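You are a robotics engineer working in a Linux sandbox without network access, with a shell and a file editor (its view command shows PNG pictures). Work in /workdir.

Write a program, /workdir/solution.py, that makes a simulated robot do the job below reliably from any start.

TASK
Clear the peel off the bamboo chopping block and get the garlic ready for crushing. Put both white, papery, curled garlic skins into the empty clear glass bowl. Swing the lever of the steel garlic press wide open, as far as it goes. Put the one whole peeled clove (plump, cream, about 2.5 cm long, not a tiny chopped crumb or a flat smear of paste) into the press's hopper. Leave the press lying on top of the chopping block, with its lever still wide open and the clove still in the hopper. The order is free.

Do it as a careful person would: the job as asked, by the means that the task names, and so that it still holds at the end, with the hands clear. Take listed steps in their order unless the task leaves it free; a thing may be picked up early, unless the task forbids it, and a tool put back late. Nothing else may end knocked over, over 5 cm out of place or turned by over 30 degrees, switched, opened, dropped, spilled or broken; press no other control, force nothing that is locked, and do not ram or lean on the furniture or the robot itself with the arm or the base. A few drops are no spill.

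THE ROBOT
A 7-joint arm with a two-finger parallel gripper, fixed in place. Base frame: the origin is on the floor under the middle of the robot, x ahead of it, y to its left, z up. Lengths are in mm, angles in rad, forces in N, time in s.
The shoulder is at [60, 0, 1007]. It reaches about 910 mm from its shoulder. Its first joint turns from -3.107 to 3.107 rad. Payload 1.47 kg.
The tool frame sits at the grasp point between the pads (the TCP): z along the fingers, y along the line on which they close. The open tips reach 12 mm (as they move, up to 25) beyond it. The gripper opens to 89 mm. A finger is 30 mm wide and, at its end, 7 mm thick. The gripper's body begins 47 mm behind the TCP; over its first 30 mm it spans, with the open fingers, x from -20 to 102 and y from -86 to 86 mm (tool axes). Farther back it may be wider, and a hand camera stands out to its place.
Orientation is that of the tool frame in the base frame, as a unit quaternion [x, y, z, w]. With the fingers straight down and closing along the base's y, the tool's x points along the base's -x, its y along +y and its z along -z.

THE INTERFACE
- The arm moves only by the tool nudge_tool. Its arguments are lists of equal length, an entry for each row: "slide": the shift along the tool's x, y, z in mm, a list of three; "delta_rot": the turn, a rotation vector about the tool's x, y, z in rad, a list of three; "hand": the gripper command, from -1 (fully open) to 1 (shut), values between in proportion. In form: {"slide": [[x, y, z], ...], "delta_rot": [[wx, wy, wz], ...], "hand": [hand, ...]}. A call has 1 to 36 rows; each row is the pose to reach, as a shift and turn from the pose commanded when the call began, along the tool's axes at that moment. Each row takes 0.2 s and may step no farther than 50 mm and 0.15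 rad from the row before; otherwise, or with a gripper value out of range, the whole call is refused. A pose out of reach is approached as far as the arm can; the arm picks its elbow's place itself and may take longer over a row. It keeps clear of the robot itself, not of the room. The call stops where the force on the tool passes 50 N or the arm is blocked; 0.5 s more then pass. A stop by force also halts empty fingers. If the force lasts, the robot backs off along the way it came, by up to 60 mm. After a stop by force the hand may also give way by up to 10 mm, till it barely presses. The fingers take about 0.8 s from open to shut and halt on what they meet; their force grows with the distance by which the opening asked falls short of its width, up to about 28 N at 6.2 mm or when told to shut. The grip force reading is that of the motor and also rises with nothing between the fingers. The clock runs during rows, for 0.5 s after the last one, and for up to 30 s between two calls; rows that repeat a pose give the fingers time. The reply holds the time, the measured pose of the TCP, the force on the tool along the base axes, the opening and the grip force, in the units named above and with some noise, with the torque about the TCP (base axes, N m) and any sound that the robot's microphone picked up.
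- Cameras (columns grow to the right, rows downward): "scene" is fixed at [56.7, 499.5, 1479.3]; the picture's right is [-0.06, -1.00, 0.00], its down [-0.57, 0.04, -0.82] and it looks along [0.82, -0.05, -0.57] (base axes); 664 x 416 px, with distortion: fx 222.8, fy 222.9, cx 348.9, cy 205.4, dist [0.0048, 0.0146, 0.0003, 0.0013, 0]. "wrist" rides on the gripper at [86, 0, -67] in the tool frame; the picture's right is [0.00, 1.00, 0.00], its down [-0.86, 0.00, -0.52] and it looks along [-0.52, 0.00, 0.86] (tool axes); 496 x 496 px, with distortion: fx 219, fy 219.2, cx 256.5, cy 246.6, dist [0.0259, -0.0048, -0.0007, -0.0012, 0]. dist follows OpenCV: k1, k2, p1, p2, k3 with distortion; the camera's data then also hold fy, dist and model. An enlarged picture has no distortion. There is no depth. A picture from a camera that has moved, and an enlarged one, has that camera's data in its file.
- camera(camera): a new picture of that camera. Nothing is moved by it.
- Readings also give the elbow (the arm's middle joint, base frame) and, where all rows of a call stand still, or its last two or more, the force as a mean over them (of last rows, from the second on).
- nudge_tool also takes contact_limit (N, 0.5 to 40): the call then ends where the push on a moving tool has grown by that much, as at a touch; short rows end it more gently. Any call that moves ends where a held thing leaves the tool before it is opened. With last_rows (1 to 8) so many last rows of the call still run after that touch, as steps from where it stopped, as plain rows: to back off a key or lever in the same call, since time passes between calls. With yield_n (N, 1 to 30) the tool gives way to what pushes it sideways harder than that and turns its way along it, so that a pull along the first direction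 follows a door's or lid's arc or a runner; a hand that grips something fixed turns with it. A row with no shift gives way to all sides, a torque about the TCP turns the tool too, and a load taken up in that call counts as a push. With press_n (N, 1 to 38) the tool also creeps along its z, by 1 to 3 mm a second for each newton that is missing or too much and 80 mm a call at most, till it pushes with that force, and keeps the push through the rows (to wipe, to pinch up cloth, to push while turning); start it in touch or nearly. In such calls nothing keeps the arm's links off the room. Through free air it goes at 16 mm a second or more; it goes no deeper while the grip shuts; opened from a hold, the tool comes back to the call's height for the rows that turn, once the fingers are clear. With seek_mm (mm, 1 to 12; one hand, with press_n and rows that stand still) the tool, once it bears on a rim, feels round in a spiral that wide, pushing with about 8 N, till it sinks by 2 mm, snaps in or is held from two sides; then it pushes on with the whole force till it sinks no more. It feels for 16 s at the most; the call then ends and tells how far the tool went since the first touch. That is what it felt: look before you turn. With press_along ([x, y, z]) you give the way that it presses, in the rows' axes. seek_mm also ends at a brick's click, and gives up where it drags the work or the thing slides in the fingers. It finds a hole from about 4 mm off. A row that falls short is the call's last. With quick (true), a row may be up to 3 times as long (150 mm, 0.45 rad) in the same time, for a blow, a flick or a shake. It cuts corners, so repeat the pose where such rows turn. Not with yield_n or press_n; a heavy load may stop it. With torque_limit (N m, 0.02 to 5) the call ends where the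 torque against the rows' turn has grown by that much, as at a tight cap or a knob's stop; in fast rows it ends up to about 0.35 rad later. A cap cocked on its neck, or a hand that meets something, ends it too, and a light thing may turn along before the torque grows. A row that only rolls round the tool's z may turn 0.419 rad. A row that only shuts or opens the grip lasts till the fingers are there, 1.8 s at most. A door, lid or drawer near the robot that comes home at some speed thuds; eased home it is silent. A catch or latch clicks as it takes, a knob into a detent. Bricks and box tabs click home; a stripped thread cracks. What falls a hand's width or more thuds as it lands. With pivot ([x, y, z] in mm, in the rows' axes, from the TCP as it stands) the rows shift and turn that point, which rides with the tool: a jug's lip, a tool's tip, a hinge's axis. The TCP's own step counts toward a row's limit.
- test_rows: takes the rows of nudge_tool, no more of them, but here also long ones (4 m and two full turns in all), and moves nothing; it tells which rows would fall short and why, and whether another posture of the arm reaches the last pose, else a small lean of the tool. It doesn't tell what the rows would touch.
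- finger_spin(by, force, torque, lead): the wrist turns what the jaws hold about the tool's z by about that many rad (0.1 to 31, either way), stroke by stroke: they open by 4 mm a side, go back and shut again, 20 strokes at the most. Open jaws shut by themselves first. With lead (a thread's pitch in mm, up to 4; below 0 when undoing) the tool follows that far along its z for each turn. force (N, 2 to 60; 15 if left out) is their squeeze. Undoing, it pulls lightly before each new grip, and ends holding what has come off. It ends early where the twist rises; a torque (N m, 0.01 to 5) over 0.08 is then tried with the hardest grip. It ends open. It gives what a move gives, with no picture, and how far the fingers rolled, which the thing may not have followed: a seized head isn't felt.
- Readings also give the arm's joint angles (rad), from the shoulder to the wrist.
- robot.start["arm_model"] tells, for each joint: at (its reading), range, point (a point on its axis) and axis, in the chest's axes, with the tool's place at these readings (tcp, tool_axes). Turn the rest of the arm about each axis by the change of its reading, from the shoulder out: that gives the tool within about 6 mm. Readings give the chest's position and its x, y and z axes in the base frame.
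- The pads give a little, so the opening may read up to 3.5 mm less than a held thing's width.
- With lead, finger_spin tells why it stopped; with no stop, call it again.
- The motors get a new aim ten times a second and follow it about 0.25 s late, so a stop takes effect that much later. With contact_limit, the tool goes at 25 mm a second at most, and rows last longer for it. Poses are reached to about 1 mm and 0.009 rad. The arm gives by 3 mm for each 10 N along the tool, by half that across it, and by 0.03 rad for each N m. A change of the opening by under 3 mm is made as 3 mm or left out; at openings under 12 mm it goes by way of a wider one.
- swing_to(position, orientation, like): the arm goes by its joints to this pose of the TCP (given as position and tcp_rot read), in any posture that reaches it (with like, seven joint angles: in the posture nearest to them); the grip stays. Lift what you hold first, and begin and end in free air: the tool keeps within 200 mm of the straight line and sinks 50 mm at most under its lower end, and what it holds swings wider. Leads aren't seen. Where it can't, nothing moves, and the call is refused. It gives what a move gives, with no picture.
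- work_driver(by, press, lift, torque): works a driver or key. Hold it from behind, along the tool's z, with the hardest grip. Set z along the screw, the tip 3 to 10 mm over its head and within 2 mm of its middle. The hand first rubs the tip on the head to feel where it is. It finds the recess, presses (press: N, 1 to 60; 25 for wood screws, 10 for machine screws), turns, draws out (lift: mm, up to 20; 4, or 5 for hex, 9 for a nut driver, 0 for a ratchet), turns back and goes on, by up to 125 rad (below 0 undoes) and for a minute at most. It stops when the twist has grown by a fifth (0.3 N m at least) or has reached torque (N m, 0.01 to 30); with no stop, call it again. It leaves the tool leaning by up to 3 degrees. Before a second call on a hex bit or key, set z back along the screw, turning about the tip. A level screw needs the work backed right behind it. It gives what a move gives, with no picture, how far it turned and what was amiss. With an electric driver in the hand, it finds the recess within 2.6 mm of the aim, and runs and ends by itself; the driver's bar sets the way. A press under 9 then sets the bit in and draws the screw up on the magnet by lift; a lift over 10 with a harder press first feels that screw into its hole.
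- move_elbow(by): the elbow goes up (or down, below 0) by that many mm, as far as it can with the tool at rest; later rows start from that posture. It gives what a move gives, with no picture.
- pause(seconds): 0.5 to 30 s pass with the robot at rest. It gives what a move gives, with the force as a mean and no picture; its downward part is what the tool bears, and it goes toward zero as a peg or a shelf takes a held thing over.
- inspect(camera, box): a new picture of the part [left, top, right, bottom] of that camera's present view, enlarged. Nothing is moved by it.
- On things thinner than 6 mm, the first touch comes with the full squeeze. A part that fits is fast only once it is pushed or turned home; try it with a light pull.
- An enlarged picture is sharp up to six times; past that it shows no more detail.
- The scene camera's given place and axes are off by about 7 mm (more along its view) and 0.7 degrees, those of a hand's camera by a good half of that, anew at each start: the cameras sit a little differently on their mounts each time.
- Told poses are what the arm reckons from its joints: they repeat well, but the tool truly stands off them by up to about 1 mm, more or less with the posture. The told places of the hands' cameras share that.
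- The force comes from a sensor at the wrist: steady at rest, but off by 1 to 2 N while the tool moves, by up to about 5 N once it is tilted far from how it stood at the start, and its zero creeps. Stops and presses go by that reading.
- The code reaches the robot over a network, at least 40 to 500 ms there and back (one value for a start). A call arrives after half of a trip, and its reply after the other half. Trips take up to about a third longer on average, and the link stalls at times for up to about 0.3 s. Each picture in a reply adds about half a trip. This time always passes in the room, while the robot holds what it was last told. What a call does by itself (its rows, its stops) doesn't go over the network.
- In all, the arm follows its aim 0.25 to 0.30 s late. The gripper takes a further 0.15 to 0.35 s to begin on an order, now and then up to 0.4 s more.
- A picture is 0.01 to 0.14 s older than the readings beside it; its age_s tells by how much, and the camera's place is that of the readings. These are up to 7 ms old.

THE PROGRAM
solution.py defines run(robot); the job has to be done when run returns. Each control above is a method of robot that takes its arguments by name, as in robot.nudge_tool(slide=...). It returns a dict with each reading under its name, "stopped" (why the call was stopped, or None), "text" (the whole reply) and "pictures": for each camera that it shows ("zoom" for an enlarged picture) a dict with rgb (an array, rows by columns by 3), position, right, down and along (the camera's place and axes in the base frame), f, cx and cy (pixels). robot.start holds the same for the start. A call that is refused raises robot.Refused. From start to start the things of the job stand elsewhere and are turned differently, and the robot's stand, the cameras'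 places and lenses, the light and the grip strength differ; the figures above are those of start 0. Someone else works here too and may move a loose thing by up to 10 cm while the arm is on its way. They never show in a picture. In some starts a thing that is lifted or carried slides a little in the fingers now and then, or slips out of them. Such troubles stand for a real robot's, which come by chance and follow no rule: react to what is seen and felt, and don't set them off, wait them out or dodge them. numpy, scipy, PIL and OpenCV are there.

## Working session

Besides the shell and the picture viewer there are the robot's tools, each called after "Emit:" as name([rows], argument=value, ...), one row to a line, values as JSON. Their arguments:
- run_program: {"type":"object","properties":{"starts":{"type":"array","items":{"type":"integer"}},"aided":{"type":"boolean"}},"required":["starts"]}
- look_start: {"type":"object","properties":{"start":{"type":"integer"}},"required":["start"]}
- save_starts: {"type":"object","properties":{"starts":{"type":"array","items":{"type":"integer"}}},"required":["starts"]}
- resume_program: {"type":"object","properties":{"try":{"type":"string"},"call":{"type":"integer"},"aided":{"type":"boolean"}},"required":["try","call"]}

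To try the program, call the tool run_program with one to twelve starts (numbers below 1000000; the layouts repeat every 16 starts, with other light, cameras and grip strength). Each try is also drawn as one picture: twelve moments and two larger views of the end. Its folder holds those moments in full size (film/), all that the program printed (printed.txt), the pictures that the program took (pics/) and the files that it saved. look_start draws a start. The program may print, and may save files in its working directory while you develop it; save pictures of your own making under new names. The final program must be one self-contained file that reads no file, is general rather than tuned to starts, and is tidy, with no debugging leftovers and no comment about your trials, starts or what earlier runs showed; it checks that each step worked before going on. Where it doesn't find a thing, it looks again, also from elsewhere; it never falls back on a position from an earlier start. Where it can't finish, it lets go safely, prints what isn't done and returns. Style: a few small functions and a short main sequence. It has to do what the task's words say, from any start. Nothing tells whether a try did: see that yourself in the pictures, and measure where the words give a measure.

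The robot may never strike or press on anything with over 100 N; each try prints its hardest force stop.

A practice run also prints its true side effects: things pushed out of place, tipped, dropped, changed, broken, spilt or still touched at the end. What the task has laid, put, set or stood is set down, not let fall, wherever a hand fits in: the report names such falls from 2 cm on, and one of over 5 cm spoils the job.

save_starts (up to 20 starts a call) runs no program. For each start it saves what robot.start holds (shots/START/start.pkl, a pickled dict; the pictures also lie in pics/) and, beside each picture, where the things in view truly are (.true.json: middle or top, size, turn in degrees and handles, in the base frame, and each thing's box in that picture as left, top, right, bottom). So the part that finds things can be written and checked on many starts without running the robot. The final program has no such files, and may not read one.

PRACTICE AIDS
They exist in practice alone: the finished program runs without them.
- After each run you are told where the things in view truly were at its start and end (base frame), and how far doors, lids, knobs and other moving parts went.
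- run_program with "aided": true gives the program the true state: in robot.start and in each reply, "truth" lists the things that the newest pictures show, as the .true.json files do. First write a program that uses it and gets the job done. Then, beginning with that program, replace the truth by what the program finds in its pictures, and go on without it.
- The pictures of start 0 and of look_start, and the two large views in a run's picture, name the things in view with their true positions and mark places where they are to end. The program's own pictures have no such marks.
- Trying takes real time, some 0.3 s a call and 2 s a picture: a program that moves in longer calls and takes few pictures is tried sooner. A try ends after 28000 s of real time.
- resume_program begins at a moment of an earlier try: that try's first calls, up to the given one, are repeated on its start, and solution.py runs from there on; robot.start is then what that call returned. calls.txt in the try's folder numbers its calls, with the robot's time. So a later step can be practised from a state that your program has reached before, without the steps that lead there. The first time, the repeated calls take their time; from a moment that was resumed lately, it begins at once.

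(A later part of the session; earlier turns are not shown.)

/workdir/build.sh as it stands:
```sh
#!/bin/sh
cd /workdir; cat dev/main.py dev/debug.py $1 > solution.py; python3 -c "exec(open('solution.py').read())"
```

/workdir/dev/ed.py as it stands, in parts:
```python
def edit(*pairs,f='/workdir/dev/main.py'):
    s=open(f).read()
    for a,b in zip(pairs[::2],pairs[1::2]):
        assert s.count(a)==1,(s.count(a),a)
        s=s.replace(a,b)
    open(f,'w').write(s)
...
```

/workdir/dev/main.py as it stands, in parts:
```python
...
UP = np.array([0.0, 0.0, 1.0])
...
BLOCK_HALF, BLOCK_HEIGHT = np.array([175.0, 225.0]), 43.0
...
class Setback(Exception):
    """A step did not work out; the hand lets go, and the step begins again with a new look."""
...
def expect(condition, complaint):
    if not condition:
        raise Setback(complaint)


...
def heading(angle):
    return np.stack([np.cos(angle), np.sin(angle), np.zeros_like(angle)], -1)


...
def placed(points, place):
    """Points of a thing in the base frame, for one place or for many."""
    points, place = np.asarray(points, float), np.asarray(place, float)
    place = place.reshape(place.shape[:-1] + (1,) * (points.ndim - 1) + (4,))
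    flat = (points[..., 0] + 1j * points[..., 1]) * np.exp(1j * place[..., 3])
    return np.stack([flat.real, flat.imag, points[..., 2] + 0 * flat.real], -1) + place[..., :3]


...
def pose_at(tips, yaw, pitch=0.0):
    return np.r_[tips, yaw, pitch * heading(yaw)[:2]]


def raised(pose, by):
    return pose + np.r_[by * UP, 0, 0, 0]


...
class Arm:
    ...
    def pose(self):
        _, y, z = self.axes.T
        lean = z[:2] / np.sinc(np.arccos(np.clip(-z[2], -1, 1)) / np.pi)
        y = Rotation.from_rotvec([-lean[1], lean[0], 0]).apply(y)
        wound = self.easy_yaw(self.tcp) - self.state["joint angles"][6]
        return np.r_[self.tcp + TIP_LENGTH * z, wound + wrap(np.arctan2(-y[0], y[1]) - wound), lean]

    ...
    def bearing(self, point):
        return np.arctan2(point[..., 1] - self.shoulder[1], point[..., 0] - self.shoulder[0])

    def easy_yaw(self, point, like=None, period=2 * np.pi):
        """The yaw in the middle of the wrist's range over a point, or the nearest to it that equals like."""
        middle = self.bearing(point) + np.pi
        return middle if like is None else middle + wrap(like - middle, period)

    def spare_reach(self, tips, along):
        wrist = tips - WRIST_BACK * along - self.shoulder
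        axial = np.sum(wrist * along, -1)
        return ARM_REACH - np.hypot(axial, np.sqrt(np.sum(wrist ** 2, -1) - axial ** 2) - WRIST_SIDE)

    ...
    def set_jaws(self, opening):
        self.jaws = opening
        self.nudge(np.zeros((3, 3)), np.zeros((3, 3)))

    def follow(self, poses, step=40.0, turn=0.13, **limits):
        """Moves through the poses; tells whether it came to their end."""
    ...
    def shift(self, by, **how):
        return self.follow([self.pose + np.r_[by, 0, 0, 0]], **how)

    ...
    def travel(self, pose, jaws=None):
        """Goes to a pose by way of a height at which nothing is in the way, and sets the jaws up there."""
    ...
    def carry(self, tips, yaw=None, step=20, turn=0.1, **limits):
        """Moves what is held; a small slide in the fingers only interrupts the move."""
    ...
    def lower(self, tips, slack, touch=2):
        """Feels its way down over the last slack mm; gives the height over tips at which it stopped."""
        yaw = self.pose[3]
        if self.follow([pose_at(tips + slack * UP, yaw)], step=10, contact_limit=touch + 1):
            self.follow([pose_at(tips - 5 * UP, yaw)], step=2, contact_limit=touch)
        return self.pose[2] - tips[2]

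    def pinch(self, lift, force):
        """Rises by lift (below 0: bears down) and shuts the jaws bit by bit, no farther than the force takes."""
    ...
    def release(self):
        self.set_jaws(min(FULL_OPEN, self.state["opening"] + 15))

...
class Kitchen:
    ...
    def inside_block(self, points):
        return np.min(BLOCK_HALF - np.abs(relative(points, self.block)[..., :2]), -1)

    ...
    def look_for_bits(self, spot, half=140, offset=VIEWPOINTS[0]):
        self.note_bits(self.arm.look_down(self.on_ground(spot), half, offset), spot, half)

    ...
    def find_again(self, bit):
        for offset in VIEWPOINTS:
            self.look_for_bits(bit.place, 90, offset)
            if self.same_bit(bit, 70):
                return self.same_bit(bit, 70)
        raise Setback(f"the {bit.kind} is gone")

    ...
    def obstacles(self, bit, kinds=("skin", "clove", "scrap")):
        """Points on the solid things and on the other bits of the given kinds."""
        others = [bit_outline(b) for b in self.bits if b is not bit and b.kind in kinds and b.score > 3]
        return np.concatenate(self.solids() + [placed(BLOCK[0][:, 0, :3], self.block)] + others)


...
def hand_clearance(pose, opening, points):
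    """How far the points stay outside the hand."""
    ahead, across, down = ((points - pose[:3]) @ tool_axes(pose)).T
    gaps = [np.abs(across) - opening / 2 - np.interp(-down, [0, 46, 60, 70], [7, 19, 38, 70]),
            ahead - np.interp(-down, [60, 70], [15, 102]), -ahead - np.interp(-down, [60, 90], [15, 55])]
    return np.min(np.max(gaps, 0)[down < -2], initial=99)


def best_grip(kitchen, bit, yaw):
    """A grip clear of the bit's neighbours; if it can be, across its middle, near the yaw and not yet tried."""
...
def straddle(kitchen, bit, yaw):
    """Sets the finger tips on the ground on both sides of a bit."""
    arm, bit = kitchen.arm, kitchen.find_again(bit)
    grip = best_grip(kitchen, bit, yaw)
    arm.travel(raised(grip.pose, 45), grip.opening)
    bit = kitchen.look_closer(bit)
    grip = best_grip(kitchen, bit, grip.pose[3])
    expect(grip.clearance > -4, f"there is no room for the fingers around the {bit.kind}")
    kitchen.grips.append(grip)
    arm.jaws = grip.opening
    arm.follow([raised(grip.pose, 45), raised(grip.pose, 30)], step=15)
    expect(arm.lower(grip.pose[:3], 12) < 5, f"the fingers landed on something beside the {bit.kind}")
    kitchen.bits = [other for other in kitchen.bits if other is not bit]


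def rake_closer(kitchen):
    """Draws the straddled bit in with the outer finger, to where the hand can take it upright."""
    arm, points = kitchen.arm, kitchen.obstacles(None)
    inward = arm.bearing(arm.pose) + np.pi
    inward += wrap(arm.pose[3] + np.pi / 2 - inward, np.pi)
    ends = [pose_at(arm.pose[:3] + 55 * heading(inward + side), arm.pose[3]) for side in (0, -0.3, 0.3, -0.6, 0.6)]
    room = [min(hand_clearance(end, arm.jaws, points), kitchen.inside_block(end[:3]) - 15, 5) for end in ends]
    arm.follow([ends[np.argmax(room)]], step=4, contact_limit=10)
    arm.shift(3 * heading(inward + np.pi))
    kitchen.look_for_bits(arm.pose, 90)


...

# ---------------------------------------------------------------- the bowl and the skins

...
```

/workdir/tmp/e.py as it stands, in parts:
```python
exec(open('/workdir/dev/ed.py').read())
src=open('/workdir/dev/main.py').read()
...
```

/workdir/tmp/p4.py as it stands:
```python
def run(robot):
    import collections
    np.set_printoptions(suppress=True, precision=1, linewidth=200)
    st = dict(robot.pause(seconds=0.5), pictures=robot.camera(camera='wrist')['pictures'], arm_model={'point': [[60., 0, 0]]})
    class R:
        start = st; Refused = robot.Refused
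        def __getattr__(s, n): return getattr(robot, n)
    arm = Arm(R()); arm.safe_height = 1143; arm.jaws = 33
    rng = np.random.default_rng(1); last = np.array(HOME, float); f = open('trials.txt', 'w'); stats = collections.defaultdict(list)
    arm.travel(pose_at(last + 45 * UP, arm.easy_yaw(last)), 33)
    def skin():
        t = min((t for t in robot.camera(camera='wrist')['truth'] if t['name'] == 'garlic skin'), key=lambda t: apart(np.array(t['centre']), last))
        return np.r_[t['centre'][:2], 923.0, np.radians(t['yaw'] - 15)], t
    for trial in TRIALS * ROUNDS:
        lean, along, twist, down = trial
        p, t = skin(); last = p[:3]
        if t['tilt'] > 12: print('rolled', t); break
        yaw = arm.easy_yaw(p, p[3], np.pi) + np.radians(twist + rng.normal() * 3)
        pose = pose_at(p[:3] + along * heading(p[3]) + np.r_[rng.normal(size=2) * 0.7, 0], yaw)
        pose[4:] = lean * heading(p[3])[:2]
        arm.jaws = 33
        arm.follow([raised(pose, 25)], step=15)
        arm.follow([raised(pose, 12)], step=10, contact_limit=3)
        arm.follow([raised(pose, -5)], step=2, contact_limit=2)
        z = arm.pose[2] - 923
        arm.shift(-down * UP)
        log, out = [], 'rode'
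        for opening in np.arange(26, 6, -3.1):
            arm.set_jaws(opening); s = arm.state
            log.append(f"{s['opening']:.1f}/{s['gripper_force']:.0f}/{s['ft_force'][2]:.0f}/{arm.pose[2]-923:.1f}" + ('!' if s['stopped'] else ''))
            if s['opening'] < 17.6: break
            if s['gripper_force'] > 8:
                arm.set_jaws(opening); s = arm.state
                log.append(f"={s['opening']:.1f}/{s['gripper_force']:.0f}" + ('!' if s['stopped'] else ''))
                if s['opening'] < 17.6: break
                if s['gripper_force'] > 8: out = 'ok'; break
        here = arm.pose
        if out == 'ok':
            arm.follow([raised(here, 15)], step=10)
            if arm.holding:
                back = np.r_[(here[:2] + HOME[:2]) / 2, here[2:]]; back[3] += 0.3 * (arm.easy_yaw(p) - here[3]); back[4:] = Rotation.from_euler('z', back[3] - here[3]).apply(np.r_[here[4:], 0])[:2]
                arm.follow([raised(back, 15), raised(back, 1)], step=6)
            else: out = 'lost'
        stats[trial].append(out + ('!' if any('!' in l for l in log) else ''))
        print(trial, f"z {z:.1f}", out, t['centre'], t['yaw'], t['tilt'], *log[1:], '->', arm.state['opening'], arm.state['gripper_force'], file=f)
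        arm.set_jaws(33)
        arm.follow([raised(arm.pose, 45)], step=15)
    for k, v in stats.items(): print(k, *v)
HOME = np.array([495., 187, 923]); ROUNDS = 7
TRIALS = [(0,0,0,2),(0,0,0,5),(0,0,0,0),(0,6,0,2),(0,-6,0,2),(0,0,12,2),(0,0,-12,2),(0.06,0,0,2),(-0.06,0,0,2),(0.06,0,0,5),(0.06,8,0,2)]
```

```bash
cd /workdir && sort runs/049_start3018/trials.txt | cut -c1-190 | sed 's/\.0,/,/g; s/\.0\]/]/' | awk '{ $8="";$9="";$10=""; print }'
```

```text
(-0.06, 0, 0, 2) z -0.2 lost    53.0 0 23.0/0/3/0.1 20.3/0/3/0.1 18.7/5/5/0.6 18.7/12/5/0.5 =18.7/12 -> 14.4 2.5
(-0.06, 0, 0, 2) z -0.3 lost    47.0 0 23.0/1/3/0.2 20.3/0/3/0.3 18.3/5/5/1.7 17.9/12/6/1.5 =17.9/12 -> 12.9 0.0
(-0.06, 0, 0, 2) z -0.3 rode    49.0 0 23.0/0/3/-0.1 20.3/3/3/0.2 16.8/2/2/2.6! -> 16.8 1.5
(-0.06, 0, 0, 2) z -0.4 ok    47.0 0 22.6/0/4/-0.1 19.9/0/5/0.0 20.3/9/5/0.0 =20.3/10 -> 20.3 9.1
(-0.06, 0, 0, 2) z 0.1 ok    44.0 0 23.8/0/3/0.0 20.3/2/3/0.3 19.9/9/3/0.2 =19.9/9 -> 19.9 9.2
(0, -6, 0, 2) z -1.0 ok    45.0 0 23.0/0/3/-0.6 20.3/1/4/-0.6 20.3/9/4/-0.5 =20.3/8 -> 20.3 8.3
(0, -6, 0, 2) z -1.0 ok    63.0 0 20.3/2/4/-0.7 20.3/2/4/-0.7 19.9/9/6/-0.7 =19.9/9 -> 19.9 8.8
(0, -6, 0, 2) z -1.1 ok    47.0 0 22.2/0/4/-0.6 19.9/12/3/-0.6 =19.9/12 -> 19.9 11.8
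(0, -6, 0, 2) z -1.2 lost    46.0 0 22.6/0/5/-0.7 20.7/2/3/-0.7 18.3/4/6/0.9 18.3/13/5/0.8 =18.3/13 -> 12.9 0.0
(0, -6, 0, 2) z -1.2 ok    44.0 0 20.3/4/4/-0.5 20.3/3/4/-0.5 20.3/9/5/-0.5 =20.3/9 -> 20.3 9.3
(0, 0, -12, 2) z -0.9 ok    52.0 0 22.6/2/3/-0.5 19.9/8/3/-0.4 19.9/7/3/-0.4 19.9/15/4/-0.4 =19.9/15 -> 19.9 14.8
(0, 0, -12, 2) z -0.9 ok    59.0 0 23.0/0/4/-0.8 20.3/2/4/-0.5 19.9/9/4/-0.5 =19.9/9 -> 19.9 8.7
(0, 0, -12, 2) z -1.0 ok    47.0 0 22.2/0/3/-0.5 20.3/1/3/-0.8 19.1/7/6/1.0 18.7/16/6/0.9 =18.7/16 -> 18.7 14.4
(0, 0, -12, 2) z -1.2 ok    47.0 0 22.6/0/5/-0.7 19.9/10/6/-0.4 =19.9/9 -> 20.7 0.0
(0, 0, -12, 2) z -1.2 ok    49.0 0 22.2/0/3/-0.7 20.3/2/4/-0.4 19.9/9/4/-0.5 =19.9/9 -> 19.9 9.2
(0, 0, 0, 0) z -0.8 rode    48.0 0 22.2/0/-0/-0.4 20.3/2/-1/-0.4 17.2/2/4/2.3 -> 17.2 1.5
(0, 0, 0, 0) z -1.0 ok    41.0 0 23.0/0/1/-0.5 20.3/1/0/-0.5 19.9/8/3/-0.7 19.9/16/3/-0.7 =19.9/16 -> 19.9 15.4
(0, 0, 0, 0) z -1.0 ok    56.0 0 22.6/0/0/-0.6 20.3/2/-0/-0.5 20.3/8/2/-0.6 =20.3/9 -> 20.3 8.9
(0, 0, 0, 0) z -1.1 ok    49.0 0 22.6/0/0/-0.7 20.3/2/-0/-0.6 19.9/8/-0/-0.6 =19.9/8 -> 19.9 9.2
(0, 0, 0, 0) z -1.2 ok    78.0 0 22.2/0/0/-0.7 20.3/2/0/-0.7 19.9/8/3/-0.5 =19.9/9 -> 19.9 8.1
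(0, 0, 0, 2) z -1.0 ok    60.0 0 23.0/1/3/-0.7 20.3/2/3/-0.7 20.3/9/4/-0.7 =20.3/9 -> 20.3 8.6
(0, 0, 0, 2) z -1.1 ok    110.0 0 23.0/1/4/-0.8 20.7/1/4/-0.8 20.3/8/4/-0.8 =20.3/8 -> 20.3 7.9
(0, 0, 0, 2) z -1.3 ok    51.0 0 23.0/0/5/-0.9 20.3/2/4/-0.8 19.9/9/5/-0.8 =19.9/9 -> 19.9 8.6
(0, 0, 0, 2) z -1.3 ok    53.0 0 22.6/0/5/-0.9 20.3/9/4/-0.9 =19.9/10 -> 19.9 9.6
(0, 0, 0, 2) z -1.4 ok    43.0 0 23.0/0/4/-0.7 20.3/9/5/-0.6 =20.3/9 -> 20.3 9.9
(0, 0, 0, 5) z -1.0 ok    54.0 0 20.3/2/7/-0.8 20.3/2/7/-0.8 20.3/9/7/-0.7 =20.3/9 -> 20.3 9.5
(0, 0, 0, 5) z -1.1 rode    50.0 0 22.6/0/9/-0.5 19.5/6/10/0.3 19.5/6/10/0.3 6.2/0/11/9.2! -> 6.2 0.1
(0, 0, 0, 5) z -1.2 ok    40.0 0 23.0/0/8/-0.8 20.3/1/1/-0.8! 19.9/8/0/-0.7 19.5/15/2/-0.5 =19.9/16 -> 19.9 16.0
(0, 0, 0, 5) z -1.2 ok    51.0 0 20.3/1/9/-0.6 20.3/2/9/-0.6 20.3/9/10/-0.7 =20.3/9 -> 19.9 8.8
(0, 0, 0, 5) z -1.2 ok    93.0 0 23.8/2/8/-0.6 20.3/3/10/-0.6 20.3/8/9/-0.7 =19.9/9 -> 19.9 8.1
(0, 0, 12, 2) z -1.0 lost    45.0 0 23.0/2/3/-0.4 20.7/3/0/-0.6! 20.3/9/0/-0.3 =20.3/9 -> 16.4 0.1
(0, 0, 12, 2) z -1.1 lost    53.0 0 20.7/1/3/-0.5 20.7/2/3/-0.5 20.3/11/5/-0.5 =20.3/11 -> 16.0 1.3
(0, 0, 12, 2) z -1.1 lost    46.0 0 22.6/0/3/-0.6 20.7/2/4/-0.6 20.3/8/4/-0.6 =20.3/8 -> 16.4 0.1
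(0, 0, 12, 2) z -1.1 lost    47.0 0 22.6/0/3/-0.6 20.7/2/3/-0.6 19.1/5/8/0.6 18.7/15/6/0.5 =18.7/15 -> 12.5 0.0
(0, 0, 12, 2) z -1.2 ok    57.0 0 23.0/1/4/-0.7 20.7/3/4/-0.6 20.7/9/4/-0.6 =20.7/10 -> 20.7 9.2
(0, 6, 0, 2) z -1.1 ok    49.0 0 22.2/0/4/-0.6 20.3/10/5/-0.6 =20.3/10 -> 20.3 9.4
(0, 6, 0, 2) z -1.1 ok    42.0 0 22.6/0/5/-0.8 19.9/10/4/-0.7 =19.9/10 -> 19.9 9.8
(0, 6, 0, 2) z -1.2 ok    51.0 0 23.0/0/3/-0.6 20.3/9/3/-0.6 =20.3/9 -> 20.3 9.1
(0, 6, 0, 2) z -1.3 ok    47.0 0 22.6/0/4/-0.9 20.7/1/4/-0.8 20.3/8/5/-0.8 =19.9/8 19.9/15/4/-0.7 =19.9/15 -> 19.9 15.2
(0, 6, 0, 2) z -1.3 ok    69.0 0 23.0/0/4/-0.6 20.7/1/4/-0.6 20.3/8/4/-0.6 =20.3/9 -> 20.3 8.4
(0.06, 0, 0, 2) z -0.2 rode    37.0 0 22.2/0/5/0.3 19.9/1/0/0.4! 19.9/6/-0/0.6 14.8/4/5/4.1 -> 14.8 3.8
(0.06, 0, 0, 2) z -0.3 ok    42.0 0 22.6/0/4/0.1 19.9/0/4/0.0 19.9/8/4/0.0 =19.9/9 -> 19.9 8.8
(0.06, 0, 0, 2) z -0.3 rode    46.0 0 22.6/0/3/0.1 17.2/2/3/2.3! -> 17.2 2.5
(0.06, 0, 0, 2) z 0.0 ok    47.0 0 22.6/1/3/0.3 19.9/1/3/0.3 19.1/6/3/0.6 19.1/12/4/0.5 =19.1/13 -> 18.7 11.8
(0.06, 0, 0, 2) z 0.0 ok    51.0 0 22.2/0/3/0.2 19.9/0/4/0.2 19.9/9/6/0.7 =19.9/9 -> 19.9 9.0
(0.06, 0, 0, 5) z -0.1 lost    58.0 0 22.2/0/7/0.2 19.9/0/8/0.4 19.1/4/9/0.3 18.7/14/9/0.4 =18.7/14 -> 12.9 0.0
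(0.06, 0, 0, 5) z -0.1 ok    47.0 0 23.0/0/7/0.2 29.6/0/7/-0.1 20.7/8/8/0.4 =20.7/8 -> 20.7 8.1
(0.06, 0, 0, 5) z -0.1 rode    46.0 0 23.0/0/8/0.0 17.2/2/2/2.5! -> 17.2 1.6
(0.06, 0, 0, 5) z -0.3 ok    51.0 0 22.2/0/9/0.3 19.5/9/8/0.5 =19.5/9 -> 19.5 9.0
(0.06, 0, 0, 5) z 0.0 lost    41.0 0 22.6/0/7/0.4 19.5/0/1/0.3! 17.6/2/2/1.9 17.6/9/3/1.6 =17.6/9 -> 13.3 0.0
(0.06, 8, 0, 2) z -0.0 ok    45.0 0 23.0/1/4/0.5 20.3/1/4/0.5 20.7/9/4/0.3 =20.7/10 -> 20.7 8.8
(0.06, 8, 0, 2) z -0.2 ok    51.0 0 22.6/0/3/0.2 19.9/10/3/0.3 =19.9/10 -> 19.9 10.0
(0.06, 8, 0, 2) z -0.5 lost    47.0 0 22.2/0/3/0.2 19.1/12/4/0.5 =19.1/13 -> 19.9 1.9
(0.06, 8, 0, 2) z -0.5 ok    63.0 0 22.6/0/4/0.3 20.3/1/5/0.4 19.9/8/5/0.5 =19.9/9 -> 19.9 8.6
```

```bash
cd /workdir && python3 - <<'E'
s=open('tmp/p4.py').read()
s=s.replace("        arm.jaws = 33\n        arm.follow([raised(pose, 25)]","        arm.jaws = wide = 33 + 15 * np.sin(np.radians(twist)) ** 2\n        arm.follow([raised(pose, 25)]")
s=s.replace("np.arange(26, 6, -3.1)","np.arange(wide - 7, 6, -3.1)")
s=s.replace("            arm.follow([raised(here, 15)], step=10)\n","            arm.follow([raised(here, 12)], step=10)\n            if arm.holding: arm.follow([raised(here, 12) + [0, -50, 0, 0.4, 0, 0], raised(here, 12)], 25, 0.1)\n")
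s=s.replace("        arm.set_jaws(33)\n","        arm.set_jaws(wide)\n")
s=s.replace("yaw = arm.easy_yaw(p, p[3], np.pi) + np.radians(twist + rng.normal() * 3)","yaw = arm.easy_yaw(p, p[3] + np.radians(twist + rng.normal() * 2), np.pi)")
s=s[:s.index("TRIALS = [")]+"TRIALS = [(0,0,t,2) for t in (-48,-36,-24,-12,-6,0,6,30,90)]+[(0,5,0,2),(0,5,-12,2)]\n"
open('tmp/p5.py','w').write(s)
E
cat dev/main.py tmp/p5.py > solution.py
```

```text
(no output)
```

Emit:
resume_program(try="046_start3018", call=15, aided=true)

```text
start 3018: the program ran to its end; ended at 1692 s after 1194 calls; force stops 2, the hardest at 50 N; side effects: garlic press lever was not taken as far as it goes; picture: runs/050_start3018/film.png
truly, at the start (base frame, mm): garlic skin middle [495.0, 187.0, 929.0], turned 110.0 degrees; glass scraps bowl middle [559.0, -265.0, 913.0], turned 165.0 degrees; garlic skin middle [618.0, 182.0, 931.0], turned 145.0 degrees; garlic press lever middle [376.0, -197.0, 916.0], turned to -0.0 degrees (shut 0.0, open 140.0); peeled garlic clove middle [467.0, 124.0, 930.0], turned -90.0 degrees; garlic press hopper top [419.0, -158.0, 885.0], turned -138.0 degrees; garlic press middle [372.0, -200.0, 901.0], turned -138.0 degrees; chopping block top top [468.0, 124.0, 923.0], turned -90.0 degrees; garlic paste middle [310.0, 131.0, 924.0]; crumb of garlic middle [366.0, 148.0, 926.0], turned -90.0 degrees; crumb of garlic middle [354.0, 164.0, 925.0], turned -90.0 degrees; garlic paste middle [339.0, 102.0, 925.0]; crumb of garlic middle [365.0, 183.0, 927.0], turned -90.0 degrees; garlic paste middle [322.0, 63.0, 925.0]; crumb of garlic middle [328.0, 43.0, 925.0], turned -90.0 degrees; bamboo chopping block middle [468.0, 124.0, 901.0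], turned -90.0 degrees
truly, at the end (base frame, mm): garlic skin middle [490.0, 184.0, 929.0], turned 15.0 degrees; glass scraps bowl middle [559.0, -265.0, 913.0], turned 165.0 degrees; garlic skin middle [620.0, 179.0, 931.0], turned 145.0 degrees; garlic press lever middle [376.0, -197.0, 916.0], turned to -0.0 degrees (shut 0.0, open 140.0); peeled garlic clove middle [467.0, 119.0, 930.0], turned -90.0 degrees; garlic press hopper top [419.0, -158.0, 885.0], turned -138.0 degrees; garlic press middle [372.0, -200.0, 901.0], turned -138.0 degrees; chopping block top top [468.0, 124.0, 923.0], turned -90.0 degrees; bamboo chopping block middle [468.0, 124.0, 901.0], turned -90.0 degrees; crumb of garlic middle [369.0, 185.0, 927.0], turned -91.0 degrees; crumb of garlic middle [369.0, 147.0, 926.0], turned -90.0 degrees; crumb of garlic middle [354.0, 164.0, 925.0], turned -90.0 degrees; garlic paste middle [339.0, 102.0, 925.0]; garlic paste middle [310.0, 131.0, 924.0]; garlic paste middle [322.0, 63.0, 925.0]; crumb of garlic middle [328.0, 43.0, 925.0], turned -90.0 degrees
truly, parts that move: garlic press lever turns from 0 (shut) to 140 (open) degrees: -0 at the start, -0 to -0 on the way, -0 at the end
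(0, 0, -48, 2) ok ok ok ok ok ok lost!
(0, 0, -36, 2) ok ok lost ok lost ok ok
(0, 0, -24, 2) ok! ok ok ok lost ok rode!
(0, 0, -12, 2) ok ok lost ok ok ok ok
(0, 0, -6, 2) ok ok ok ok ok ok ok
(0, 0, 0, 2) ok ok ok ok ok ok ok
(0, 0, 6, 2) ok ok ok ok ok rode! ok
(0, 0, 30, 2) ok ok ok ok rode rode! ok
(0, 0, 90, 2) ok ok ok ok ok ok ok
(0, 5, 0, 2) ok ok ok ok lost ok ok
(0, 5, -12, 2) ok ok ok ok ok ok ok
```

```bash
cd /workdir && cat dev/ed.py && cat > tmp/e1.py <<'E'
exec(open('/workdir/dev/ed.py').read())
edit('''    arm, bit = kitchen.arm, kitchen.find_again(bit)
    grip = best_grip(kitchen, bit, yaw)
''','''    arm, grip = kitchen.arm, best_grip(kitchen, bit, yaw)
''')
s=open('/workdir/dev/main.py').read()
a=s.index('def rake_closer(kitchen):'); b=s.index('# ---------------------------------------------------------------- the bowl and the skins')
edit(s[a:b],'''def best_stroke(kitchen, bit):
    """The start and the end of a raking stroke: from a free spot behind the bit, and if it can be, to a free one."""
    arm, points, strokes = kitchen.arm, kitchen.obstacles(bit), []
    for behind, side in product((30, 65), (0, -0.3, 0.3, -0.6, 0.6)):
        outward = arm.bearing(bit.place) + side
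        start, end = (pose_at(bit.place[:3] + by * heading(outward), outward + np.pi / 2)
                      for by in (behind, arm.spare_reach(bit.place[:3], -UP) - 15))
        margin = kitchen.inside_block(end[:3] - 20 * heading(outward)) - 20
        room = [hand_clearance(start, 0, points), hand_clearance(end, 70, points), margin]
        strokes.append((np.minimum(room, 5) @ (3, 1, 2), start, end))
    return max(strokes, key=lambda stroke: stroke[0])[1:]


def rake_closer(kitchen, bit):
    """Draws a bit in with the shut fingers, to where the hand can take it upright."""
    arm, (start, end) = kitchen.arm, best_stroke(kitchen, bit)
    arm.travel(raised(start, 45), 2)
    height = arm.lower(start[:3], 12) + 1 if kitchen.inside_block(start[:3]) > 0 else 2
    expect(height < 8, f"the fingers landed on something behind the {bit.kind}")
    arm.follow([raised(start, height), raised(end, height)], step=4, contact_limit=10)
    arm.shift(3 * heading(arm.bearing(end)))
    kitchen.bits = [other for other in kitchen.bits if other is not bit]
    kitchen.look_for_bits(arm.pose, 120)


def pick_up(kitchen, bit, yaw, lift, force):
    """Tells whether the bit is in the fingers; one too far out for an upright hand is only drawn closer."""
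    arm, bit = kitchen.arm, kitchen.find_again(bit)
    if bit.on_block and arm.spare_reach(bit.place[:3], -UP) < 5:
        rake_closer(kitchen, bit)
    else:
        straddle(kitchen, bit, yaw)
        arm.pinch(lift, force)
    return arm.holding


''')
E
cp dev/main.py dev/main_046.py; python3 tmp/e1.py && cat > tmp/f5.py <<'E'

_lay = lay_in_bowl
FAR = []
def lay_in_bowl(kitchen):
    arm = kitchen.arm
    if not hasattr(kitchen, 'inj'):
        rng = np.random.default_rng(int(arm.state['time_s'] * 10))
        for _ in range(5000):
            p = placed(np.r_[rng.uniform(-1, 1, 2) * (BLOCK_HALF - 18), 0], kitchen.block)
            if -130 < arm.spare_reach(p, -UP) < -35: break
        q = p + 38 * heading(rng.uniform(0, 6.28))
        kitchen.inj = [p] + ([q] if kitchen.inside_block(q) > 18 else [])
        kitchen.rng = rng
    if kitchen.inj:
        p = kitchen.inj.pop(0)
        arm.carry(np.r_[arm.pose[:2], kitchen.block[2] + 35], step=10)
        arm.carry(p + 35 * UP, arm.easy_yaw(p) + kitchen.rng.uniform(-1.2, 1.2))
        arm.lower(p, 12); arm.shift(UP); arm.release(); arm.shift(30 * UP)
        print('   injected at', p.round(), 'spare', round(arm.spare_reach(p, -UP)), 'edge', round(kitchen.inside_block(p)))
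        raise Setback('injected')
    return _lay(kitchen)
ready_press = lambda kitchen: True
E
./build.sh tmp/f5.py; cat dev/brief.sh
```

```text
def edit(*pairs,f='/workdir/dev/main.py'):
    s=open(f).read()
    for a,b in zip(pairs[::2],pairs[1::2]):
        assert s.count(a)==1,(s.count(a),a)
        s=s.replace(a,b)
    open(f,'w').write(s)
def between(a,b,new,f='/workdir/dev/main.py'):
    s=open(f).read(); assert s.count(a)==1,(s.count(a),a); i=s.index(a); j=s.index(b,i+len(a)) if b else len(s)
    open(f,'w').write(s[:i]+new+s[j:])
#!/bin/sh
# brief.sh NNN : only the unusual lines of the logs
for r in /workdir/runs/$1*; do echo "== ${r##*/}"; grep -E "STOP|SHORT|Setback|Trace|Error|Not done|there\? False|rake_|~glass|in bowl (0 true [12]|1 true [02]|2 true [01])|^end" $r/log.txt | cut -c1-${2:-190} | head -${3:-14}; done
```

Emit:
run_program(starts=[2008,2024,2016,2032], aided=true)

```text
start 2008: the program ran to its end; ended at 430 s after 276 calls; force stops 0; side effects: garlic press lever was not taken as far as it goes; picture: runs/051_start2008/film.png
truly, at the start (base frame, mm): garlic skin middle [742.0, 164.0, 929.0], turned 16.0 degrees; glass scraps bowl middle [770.0, -50.0, 913.0], turned -90.0 degrees; garlic skin middle [754.0, 128.0, 931.0], turned 110.0 degrees; garlic press lever middle [600.0, -207.0, 916.0], turned to -0.0 degrees (shut 0.0, open 140.0); peeled garlic clove middle [668.0, 274.0, 930.0], turned -90.0 degrees; garlic press hopper top [600.0, -149.0, 885.0], turned -90.0 degrees; garlic press middle [600.0, -212.0, 901.0], turned -90.0 degrees; chopping block top top [668.0, 274.0, 923.0], turned -90.0 degrees; garlic paste middle [522.0, 213.0, 925.0]
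truly, at the end (base frame, mm): garlic skin middle [761.0, -46.0, 892.0], turned -8.0 degrees; glass scraps bowl middle [770.0, -50.0, 913.0], turned -90.0 degrees; garlic skin middle [790.0, -45.0, 893.0], turned 5.0 degrees; garlic press lever middle [600.0, -207.0, 916.0], turned to -0.0 degrees (shut 0.0, open 140.0); peeled garlic clove middle [667.0, 274.0, 930.0], turned -90.0 degrees; garlic press hopper top [600.0, -149.0, 885.0], turned -90.0 degrees; garlic press middle [600.0, -212.0, 901.0], turned -90.0 degrees; chopping block top top [668.0, 274.0, 923.0], turned -90.0 degrees; crumb of garlic middle [552.0, 168.0, 925.0], turned -90.0 degrees; silicone spatula middle [895.0, -170.0, 886.0], turned 91.0 degrees; crumb of garlic middle [528.0, 193.0, 925.0], turned -90.0 degrees; garlic paste middle [522.0, 213.0, 925.0]; garlic paste middle [539.0, 251.0, 925.0]; bamboo chopping block middle [668.0, 274.0, 901.0], turned -90.0 degrees; crumb of garlic middle [566.0, 298.0, 926.0], turned -90.0 degrees; kitchen paper sheet middle [640.0, -380.0, 880.0], its own corners [[529.0, -276.0, 880.0], [541.0, -495.0, 880.0], [751.0, -485.0, 880.0], [739.0, -265.0, 880.0]], 100% lying open
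truly, parts that move: garlic press lever turns from 0 (shut) to 140 (open) degrees: -0 at the start, -0 to -0 on the way, -0 at the end
Traceback (most recent call last):
Setback: injected.
Setback: the thing slid away between the fingers.
Not done: the press on the block, the lever wide open, the clove in the hopper.
end 430s, 59 pictures, elbow (1107.1, 284.2) q [1.2 1.1 0.4 2.1 0.5 1.8 2.2] swings 50 130s

start 2024: the program ran to its end; ended at 293 s after 201 calls; force stops 0; side effects: garlic press lever was not taken as far as it goes; picture: runs/051_start2024/film.png
truly, at the start (base frame, mm): garlic skin middle [742.0, 164.0, 929.0], turned 16.0 degrees; glass scraps bowl middle [770.0, -50.0, 913.0], turned -90.0 degrees; garlic skin middle [754.0, 128.0, 931.0], turned 110.0 degrees; garlic press lever middle [600.0, -207.0, 916.0], turned to -0.0 degrees (shut 0.0, open 140.0); peeled garlic clove middle [668.0, 274.0, 930.0], turned -90.0 degrees; garlic press hopper top [600.0, -149.0, 885.0], turned -90.0 degrees; garlic press middle [600.0, -212.0, 901.0], turned -90.0 degrees; chopping block top top [668.0, 274.0, 923.0], turned -90.0 degrees; garlic paste middle [522.0, 213.0, 925.0]
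truly, at the end (base frame, mm): garlic skin middle [785.0, -50.0, 892.0], turned 15.0 degrees; glass scraps bowl middle [770.0, -50.0, 913.0], turned -90.0 degrees; garlic skin middle [758.0, -49.0, 893.0], turned -177.0 degrees; garlic press lever middle [600.0, -207.0, 916.0], turned to -0.0 degrees (shut 0.0, open 140.0); peeled garlic clove middle [667.0, 274.0, 930.0], turned -90.0 degrees; garlic press hopper top [600.0, -149.0, 885.0], turned -90.0 degrees; garlic press middle [600.0, -212.0, 901.0], turned -90.0 degrees; chopping block top top [668.0, 274.0, 923.0], turned -90.0 degrees; crumb of garlic middle [552.0, 168.0, 925.0], turned -90.0 degrees; silicone spatula middle [895.0, -170.0, 886.0], turned 91.0 degrees; crumb of garlic middle [528.0, 193.0, 925.0], turned -90.0 degrees; garlic paste middle [522.0, 213.0, 925.0]; garlic paste middle [539.0, 251.0, 925.0]; bamboo chopping block middle [668.0, 274.0, 901.0], turned -90.0 degrees; crumb of garlic middle [566.0, 298.0, 926.0], turned -90.0 degrees; kitchen paper sheet middle [640.0, -380.0, 880.0], its own corners [[529.0, -276.0, 880.0], [541.0, -495.0, 880.0], [751.0, -485.0, 880.0], [739.0, -265.0, 880.0]], 100% lying open
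truly, parts that move: garlic press lever turns from 0 (shut) to 140 (open) degrees: -0 at the start, -0 to -0 on the way, -0 at the end
Traceback (most recent call last):
Setback: injected.
Setback: what was carried slipped out.
Not done: the press on the block, the lever wide open, the clove in the hopper.
end 293s, 44 pictures, elbow (1118.1, 335.7) q [0.9 1.  0.3 2.1 0.4 1.8 1.9] swings 37 94s

start 2016: the program ran to its end; ended at 317 s after 178 calls; force stops 0; side effects: garlic press lever was not taken as far as it goes; picture: runs/051_start2016/film.png
truly, at the start (base frame, mm): garlic skin middle [738.0, 218.0, 929.0], turned 116.0 degrees; glass scraps bowl middle [709.0, -84.0, 913.0], turned -90.0 degrees; garlic skin middle [574.0, 294.0, 931.0], turned 179.0 degrees; garlic press lever middle [563.0, -265.0, 916.0], turned to -0.0 degrees (shut 0.0, open 140.0); peeled garlic clove middle [617.0, 274.0, 930.0], turned -90.0 degrees; garlic press hopper top [613.0, -237.0, 884.0], turned -151.0 degrees; garlic press middle [558.0, -268.0, 901.0], turned -151.0 degrees; chopping block top top [617.0, 274.0, 923.0], turned -90.0 degrees; crumb of garlic middle [501.0, 168.0, 925.0], turned -90.0 degrees; crumb of garlic middle [478.0, 193.0, 925.0], turned -90.0 degrees; garlic paste middle [472.0, 213.0, 925.0]; garlic paste middle [489.0, 252.0, 925.0]; garlic paste middle [460.0, 281.0, 924.0]
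truly, at the end (base frame, mm): garlic skin middle [694.0, -83.0, 891.0], turned 10.0 degrees; glass scraps bowl middle [709.0, -84.0, 913.0], turned -90.0 degrees; garlic skin middle [729.0, -88.0, 893.0], turned -20.0 degrees; garlic press lever middle [563.0, -265.0, 916.0], turned to -0.0 degrees (shut 0.0, open 140.0); peeled garlic clove middle [617.0, 274.0, 930.0], turned -90.0 degrees; garlic press hopper top [613.0, -237.0, 884.0], turned -151.0 degrees; garlic press middle [558.0, -268.0, 901.0], turned -151.0 degrees; chopping block top top [618.0, 274.0, 923.0], turned -90.0 degrees; crumb of garlic middle [502.0, 168.0, 925.0], turned -90.0 degrees; silicone spatula middle [845.0, -170.0, 886.0], turned 91.0 degrees; crumb of garlic middle [478.0, 193.0, 925.0], turned -90.0 degrees; garlic paste middle [472.0, 213.0, 925.0]; kitchen paper sheet middle [590.0, -380.0, 880.0], its own corners [[479.0, -276.0, 880.0], [491.0, -495.0, 880.0], [701.0, -484.0, 880.0], [689.0, -265.0, 880.0]], 100% lying open; garlic paste middle [489.0, 252.0, 925.0]; bamboo chopping block middle [618.0, 274.0, 901.0], turned -90.0 degrees
truly, parts that move: garlic press lever turns from 0 (shut) to 140 (open) degrees: -0 at the start, -0 to -0 on the way, -0 at the end
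Traceback (most recent call last):
Setback: injected.
Not done: the press on the block, the lever wide open, the clove in the hopper.
end 315s, 37 pictures, elbow (1117.1, 313.8) q [1.  1.  0.4 2.2 0.5 1.8 1.8] swings 30 100s

start 2032: the program ran to its end; ended at 337 s after 199 calls; force stops 0; side effects: garlic press lever was not taken as far as it goes; picture: runs/051_start2032/film.png
truly, at the start (base frame, mm): garlic skin middle [738.0, 218.0, 929.0], turned 116.0 degrees; glass scraps bowl middle [709.0, -84.0, 913.0], turned -90.0 degrees; garlic skin middle [574.0, 294.0, 931.0], turned 179.0 degrees; garlic press lever middle [563.0, -265.0, 916.0], turned to -0.0 degrees (shut 0.0, open 140.0); peeled garlic clove middle [618.0, 274.0, 930.0], turned -90.0 degrees; garlic press hopper top [613.0, -237.0, 884.0], turned -151.0 degrees; garlic press middle [558.0, -268.0, 901.0], turned -151.0 degrees; chopping block top top [618.0, 274.0, 923.0], turned -90.0 degrees; garlic paste middle [472.0, 213.0, 925.0]; garlic paste middle [489.0, 251.0, 925.0]
truly, at the end (base frame, mm): garlic skin middle [694.0, -82.0, 891.0], turned 11.0 degrees; glass scraps bowl middle [709.0, -84.0, 913.0], turned -90.0 degrees; garlic skin middle [730.0, -78.0, 891.0], turned -15.0 degrees; garlic press lever middle [563.0, -265.0, 916.0], turned to -0.0 degrees (shut 0.0, open 140.0); peeled garlic clove middle [617.0, 274.0, 930.0], turned -90.0 degrees; garlic press hopper top [613.0, -237.0, 884.0], turned -151.0 degrees; garlic press middle [558.0, -268.0, 901.0], turned -151.0 degrees; chopping block top top [618.0, 274.0, 923.0], turned -90.0 degrees; crumb of garlic middle [502.0, 168.0, 925.0], turned -90.0 degrees; silicone spatula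 middle [845.0, -170.0, 886.0], turned 91.0 degrees; crumb of garlic middle [478.0, 193.0, 925.0], turned -90.0 degrees; garlic paste middle [472.0, 213.0, 925.0]; kitchen paper sheet middle [590.0, -380.0, 880.0], its own corners [[479.0, -276.0, 880.0], [491.0, -495.0, 880.0], [701.0, -484.0, 880.0], [689.0, -265.0, 880.0]], 100% lying open; garlic paste middle [489.0, 251.0, 925.0]; bamboo chopping block middle [618.0, 274.0, 901.0], turned -90.0 degrees
truly, parts that move: garlic press lever turns from 0 (shut) to 140 (open) degrees: -0 at the start, -0 to -0 on the way, -0 at the end
Traceback (most recent call last):
Setback: injected.
Not done: the press on the block, the lever wide open, the clove in the hopper.
end 337s, 42 pictures, elbow (1111.0, 284.1) q [1.2 1.  0.4 2.2 0.5 1.8 1.9] swings 35 108s
```

```bash
cd /workdir && grep -A6 Traceback runs/051_start2008/log.txt | head -8 | cut -c1-150; for r in runs/051_*; do echo "== $r"; grep -E "rake_|injected at|lower|~garlic skin|pinch|Setback|STOP|SHORT|straddle" $r/log.txt | sed 's/q7.*//; s/garlic skin now//; s/\.0,/,/g' | tr -s ' ' | cut -c1-70 | tr '\n' '|' | sed 's/|\[/\n[/g' | cut -c1-330; echo; done
```

```text
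Traceback (most recent call last):
  File "solution.py", line 1172, in g
    try: after(r,*a,**k)
         ~~~~~^^^^^^^^^^
TypeError: <lambda>() takes 3 positional arguments but 5 were given
Traceback (most recent call last):
  File "solution.py", line 1172, in g
    try: after(r,*a,**k)
== runs/051_start2008
[50s #34] rake_closer| lower 1.5 [783.5 134.8 925.9] lean 9.5 | ~ (706, 117, 931.0) [(115, 0)]
[75s #51] rake_closer| lower 1.6 [773.3 160.8 926. ] lean 8.1 | ~ (696, 150, 929.0) [(90, 0)]
[101s #68] straddle| lower 0.0 [707.4 118.6 924.5] lean 0.4 | pinch 10.5 15.7 10.8 z 925.2| lower 5.1 [689. 445.7 929.6] lean 16.3 | injected at [689. 446. 924.] spare -77 edge 51|Setback: injected.| ~ (689, 449, 931.0) [(-132, 0)]
[146s #98] straddle| lower 0.2 [698.9 150.3 924.7] lean 0.3 | pinch 16.7 20.3 9.2 z 925.1| lower 9.8 [714.2 474.8 934.2] lean 25.0 | injected at [715. 475. 924.] spare -113 edge 23|Setback: injected.| ~ (682, 443, 931.0) [(-150, 0)]| ~ (713, 475, 929.0) [(14, 0)]
[194s #129] rake_closer| lower 5.1 [711.4 441.9 929.6] lean 20.0 | ~ (639, 470, 931.0) [(-136, 0)]
[224s #146] rake_closer| lower 2.4 [662.3 487.6 926.9] lean 17.2 | ~ (566, 441, 931.0) [(56, 0)]
[252s #163] straddle| lower 0.1 [569. 442.1 924.6] lean 0.1 | pinch 10.5 15.7 12.3 z 925.2| ~ (781, -51, 960.0) [(1, 9)]| lower 2.3 [784.3 -51.5 888.7] lean 6.0 | ~ (781, -51, 893.0) [(3, 0)]
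[297s #192] rake_closer| lower 3.6 [738. 492.5 928.1] lean 31.5 | ~ (649, 461, 929.0) [(56, 163)]
[327s #209] rake_closer| lower 2.2 [674.8 480. 926.7] lean 18.3 | ~ (580, 404, 930.0) [(110, 139)]
[356s #226] straddle| lower 0.1 [585.7 402. 924.6] lean 0.1 | STOP row 3: the held thing left the tool; the commande [586. 402. 950|Setback: the thing slid away between the fingers.
[388s #249] straddle| lower 0.2 [585.3 402.8 924.7] lean 0.1 | pinch 10.5 17.7 15.7 z 925.1| ~ (761, -46, 962.0) [(-6, 140)]| lower 0.6 [758.3 -49.8 887.1] lean 0.2 | ~ (761, -46, 892.0) [(-8, 139)]| ~ (790, -45, 893.0) [(5, 14)]|

== runs/051_start2016
[59s #34] straddle| lower -0.6 [572.9 292.2 922.4] lean 0.1 | pinch 10.5 14.7 10.5 z 922.7| lower 2.5 [751.3 247.9 925.5] lean 8.8 | injected at [751. 248. 923.] spare -41 edge 41|Setback: injected.| ~ (752, 251, 931.0) [(-130, 0)]
[110s #64] rake_closer| lower 2.7 [775.8 267.8 925.7] lean 15.2 | ~ (661, 96, 929.0) [(147, 0)]| ~ (709, 228, 931.0) [(102, 0)]
[143s #81] straddle| lower -0.8 [661.1 92.7 922.2] lean 0.3 | pinch 16.7 19.8 8.5 z 922.9| STOP row 1: the held thing left the tool; the commande [728. 279. 958| lower 10.2 [730.9 280.7 933.1] lean 7.9 | injected at [731. 280. 923.] spare -34 edge 61|Setback: injected.| ~ (730, 284, 929.0) [(-179, 0)]
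[189s #109] straddle| lower -0.7 [709.1 231.3 922.3] lean 0.2 | pinch 10.5 14.7 11.7 z 922.6| ~ (717, -86, 963.0) [(0, 0)]| lower -0.4 [721.3 -86.8 884.6] lean 0.1 | ~ (716, -86, 893.0) [(1, 0)]
[240s #138] rake_closer| lower 0.4 [756.6 293.2 923.4] lean 12.4 | ~ (653, 261, 929.0) [(105, 0)]
[272s #155] straddle| lower -0.8 [654.9 262.1 922.2] lean 0.3 | pinch 19.8 19.8 12.3 z 922.7| ~ (694, -83, 961.0) [(13, 1)]| lower -0.3 [695.7 -83.7 884.7] lean 0.4 | ~ (694, -83, 891.0) [(10, 0)]| ~ (729, -88, 893.0) [(-20, 0)]|

== runs/051_start2024
[51s #34] rake_closer| lower 2.1 [782.7 136.1 924.5] lean 9.5 | ~ (708, 118, 931.0) [(116, 0)]
[77s #51] rake_closer| lower 2.5 [771.2 163. 925. ] lean 8.0 | ~ (690, 152, 929.0) [(61, 0)]
[103s #68] straddle| lower 1.0 [707.1 120.4 923.5] lean 0.2 | pinch 10.5 15.2 15.5 z 924.0| lower 7.0 [739.9 364.4 929.5] lean 16.7 | injected at [740. 364. 922.] spare -76 edge 102|Setback: injected.| ~ (743, 364, 931.0) [(-165, 0)]
[146s #98] straddle| lower 1.1 [690.2 154.3 923.6] lean 0.1 | pinch 13.6 20.0 15.4 z 924.1| STOP row 3: the held thing left the tool; the commande [690. 154. 966|Setback: what was carried slipped out.
[181s #125] straddle| lower 1.0 [693. 155. 923.5] lean 0.1 | pinch 16.7 20.0 8.9 z 924.1| ~ (777, -52, 960.0) [(12, 9)]| lower 3.2 [782.4 -50. 887.7] lean 4.9 | ~ (777, -51, 891.0) [(12, 0)]
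[225s #158] rake_closer| lower 3.4 [766.5 378.1 925.9] lean 23.0 | ~ (635, 308, 931.0) [(122, 0)]
[254s #175] straddle| lower 1.0 [633.9 311. 923.5] lean 0.3 | pinch 10.5 15.2 16.1 z 924.1| ~ (760, -48, 961.0) [(-177, 3)]| lower 2.4 [756.5 -48.1 886.9] lean 0.5 | ~ (758, -49, 893.0) [(-177, 0)]| ~ (785, -50, 892.0) [(15, 21)]|

== runs/051_start2032
[55s #34] straddle| lower -1.1 [574.3 292.2 922.4] lean 0.3 | pinch 10.5 15.1 12.3 z 922.9| lower 5.2 [683.6 476.1 928.7] lean 18.6 | injected at [683. 477. 924.] spare -90 edge 19|Setback: injected.| ~ (684, 478, 931.0) [(-158, 0)]
[100s #64] rake_closer| lower -0.2 [765.1 224.9 923.3] lean 9.9 | ~ (682, 203, 929.0) [(106, 0)]
[127s #81] straddle| lower -1.1 [682.3 204.6 922.4] lean 0.3 | pinch 16.7 20.0 8.8 z 922.7| lower 5.5 [692.7 439.9 929. ] lean 16.9 | injected at [693. 440. 924.] spare -76 edge 56|Setback: injected.| ~ (691, 441, 929.0) [(4, 0)]
[178s #112] rake_closer| lower 3.2 [715.9 457.7 926.7] lean 22.3 | ~ (602, 379, 929.0) [(-9, 0)]
[212s #129] rake_closer| lower 3.3 [709.8 486.4 926.8] lean 25.3 | ~ (527, 472, 929.0) [(61, 99)]
[246s #146] straddle| lower -1.2 [528.4 473.6 922.3] lean 0.1 | pinch 10.5 15.1 15.3 z 922.7| ~ (719, -86, 960.0) [(-8, 89)]| lower -0.6 [721.3 -86.5 884.9] lean 0.4 | ~ (719, -86, 891.0) [(-9, 99)]
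[296s #175] straddle| lower -0.9 [603.4 378.2 922.6] lean 0.3 | pinch 16.7 20.0 8.1 z 922.8| ~ (694, -84, 961.0) [(11, 1)]| lower -0.6 [695.2 -83. 884.9] lean 0.3 | ~ (694, -82, 891.0) [(11, 0)]| ~ (730, -78, 891.0) [(-15, 99)]|
```

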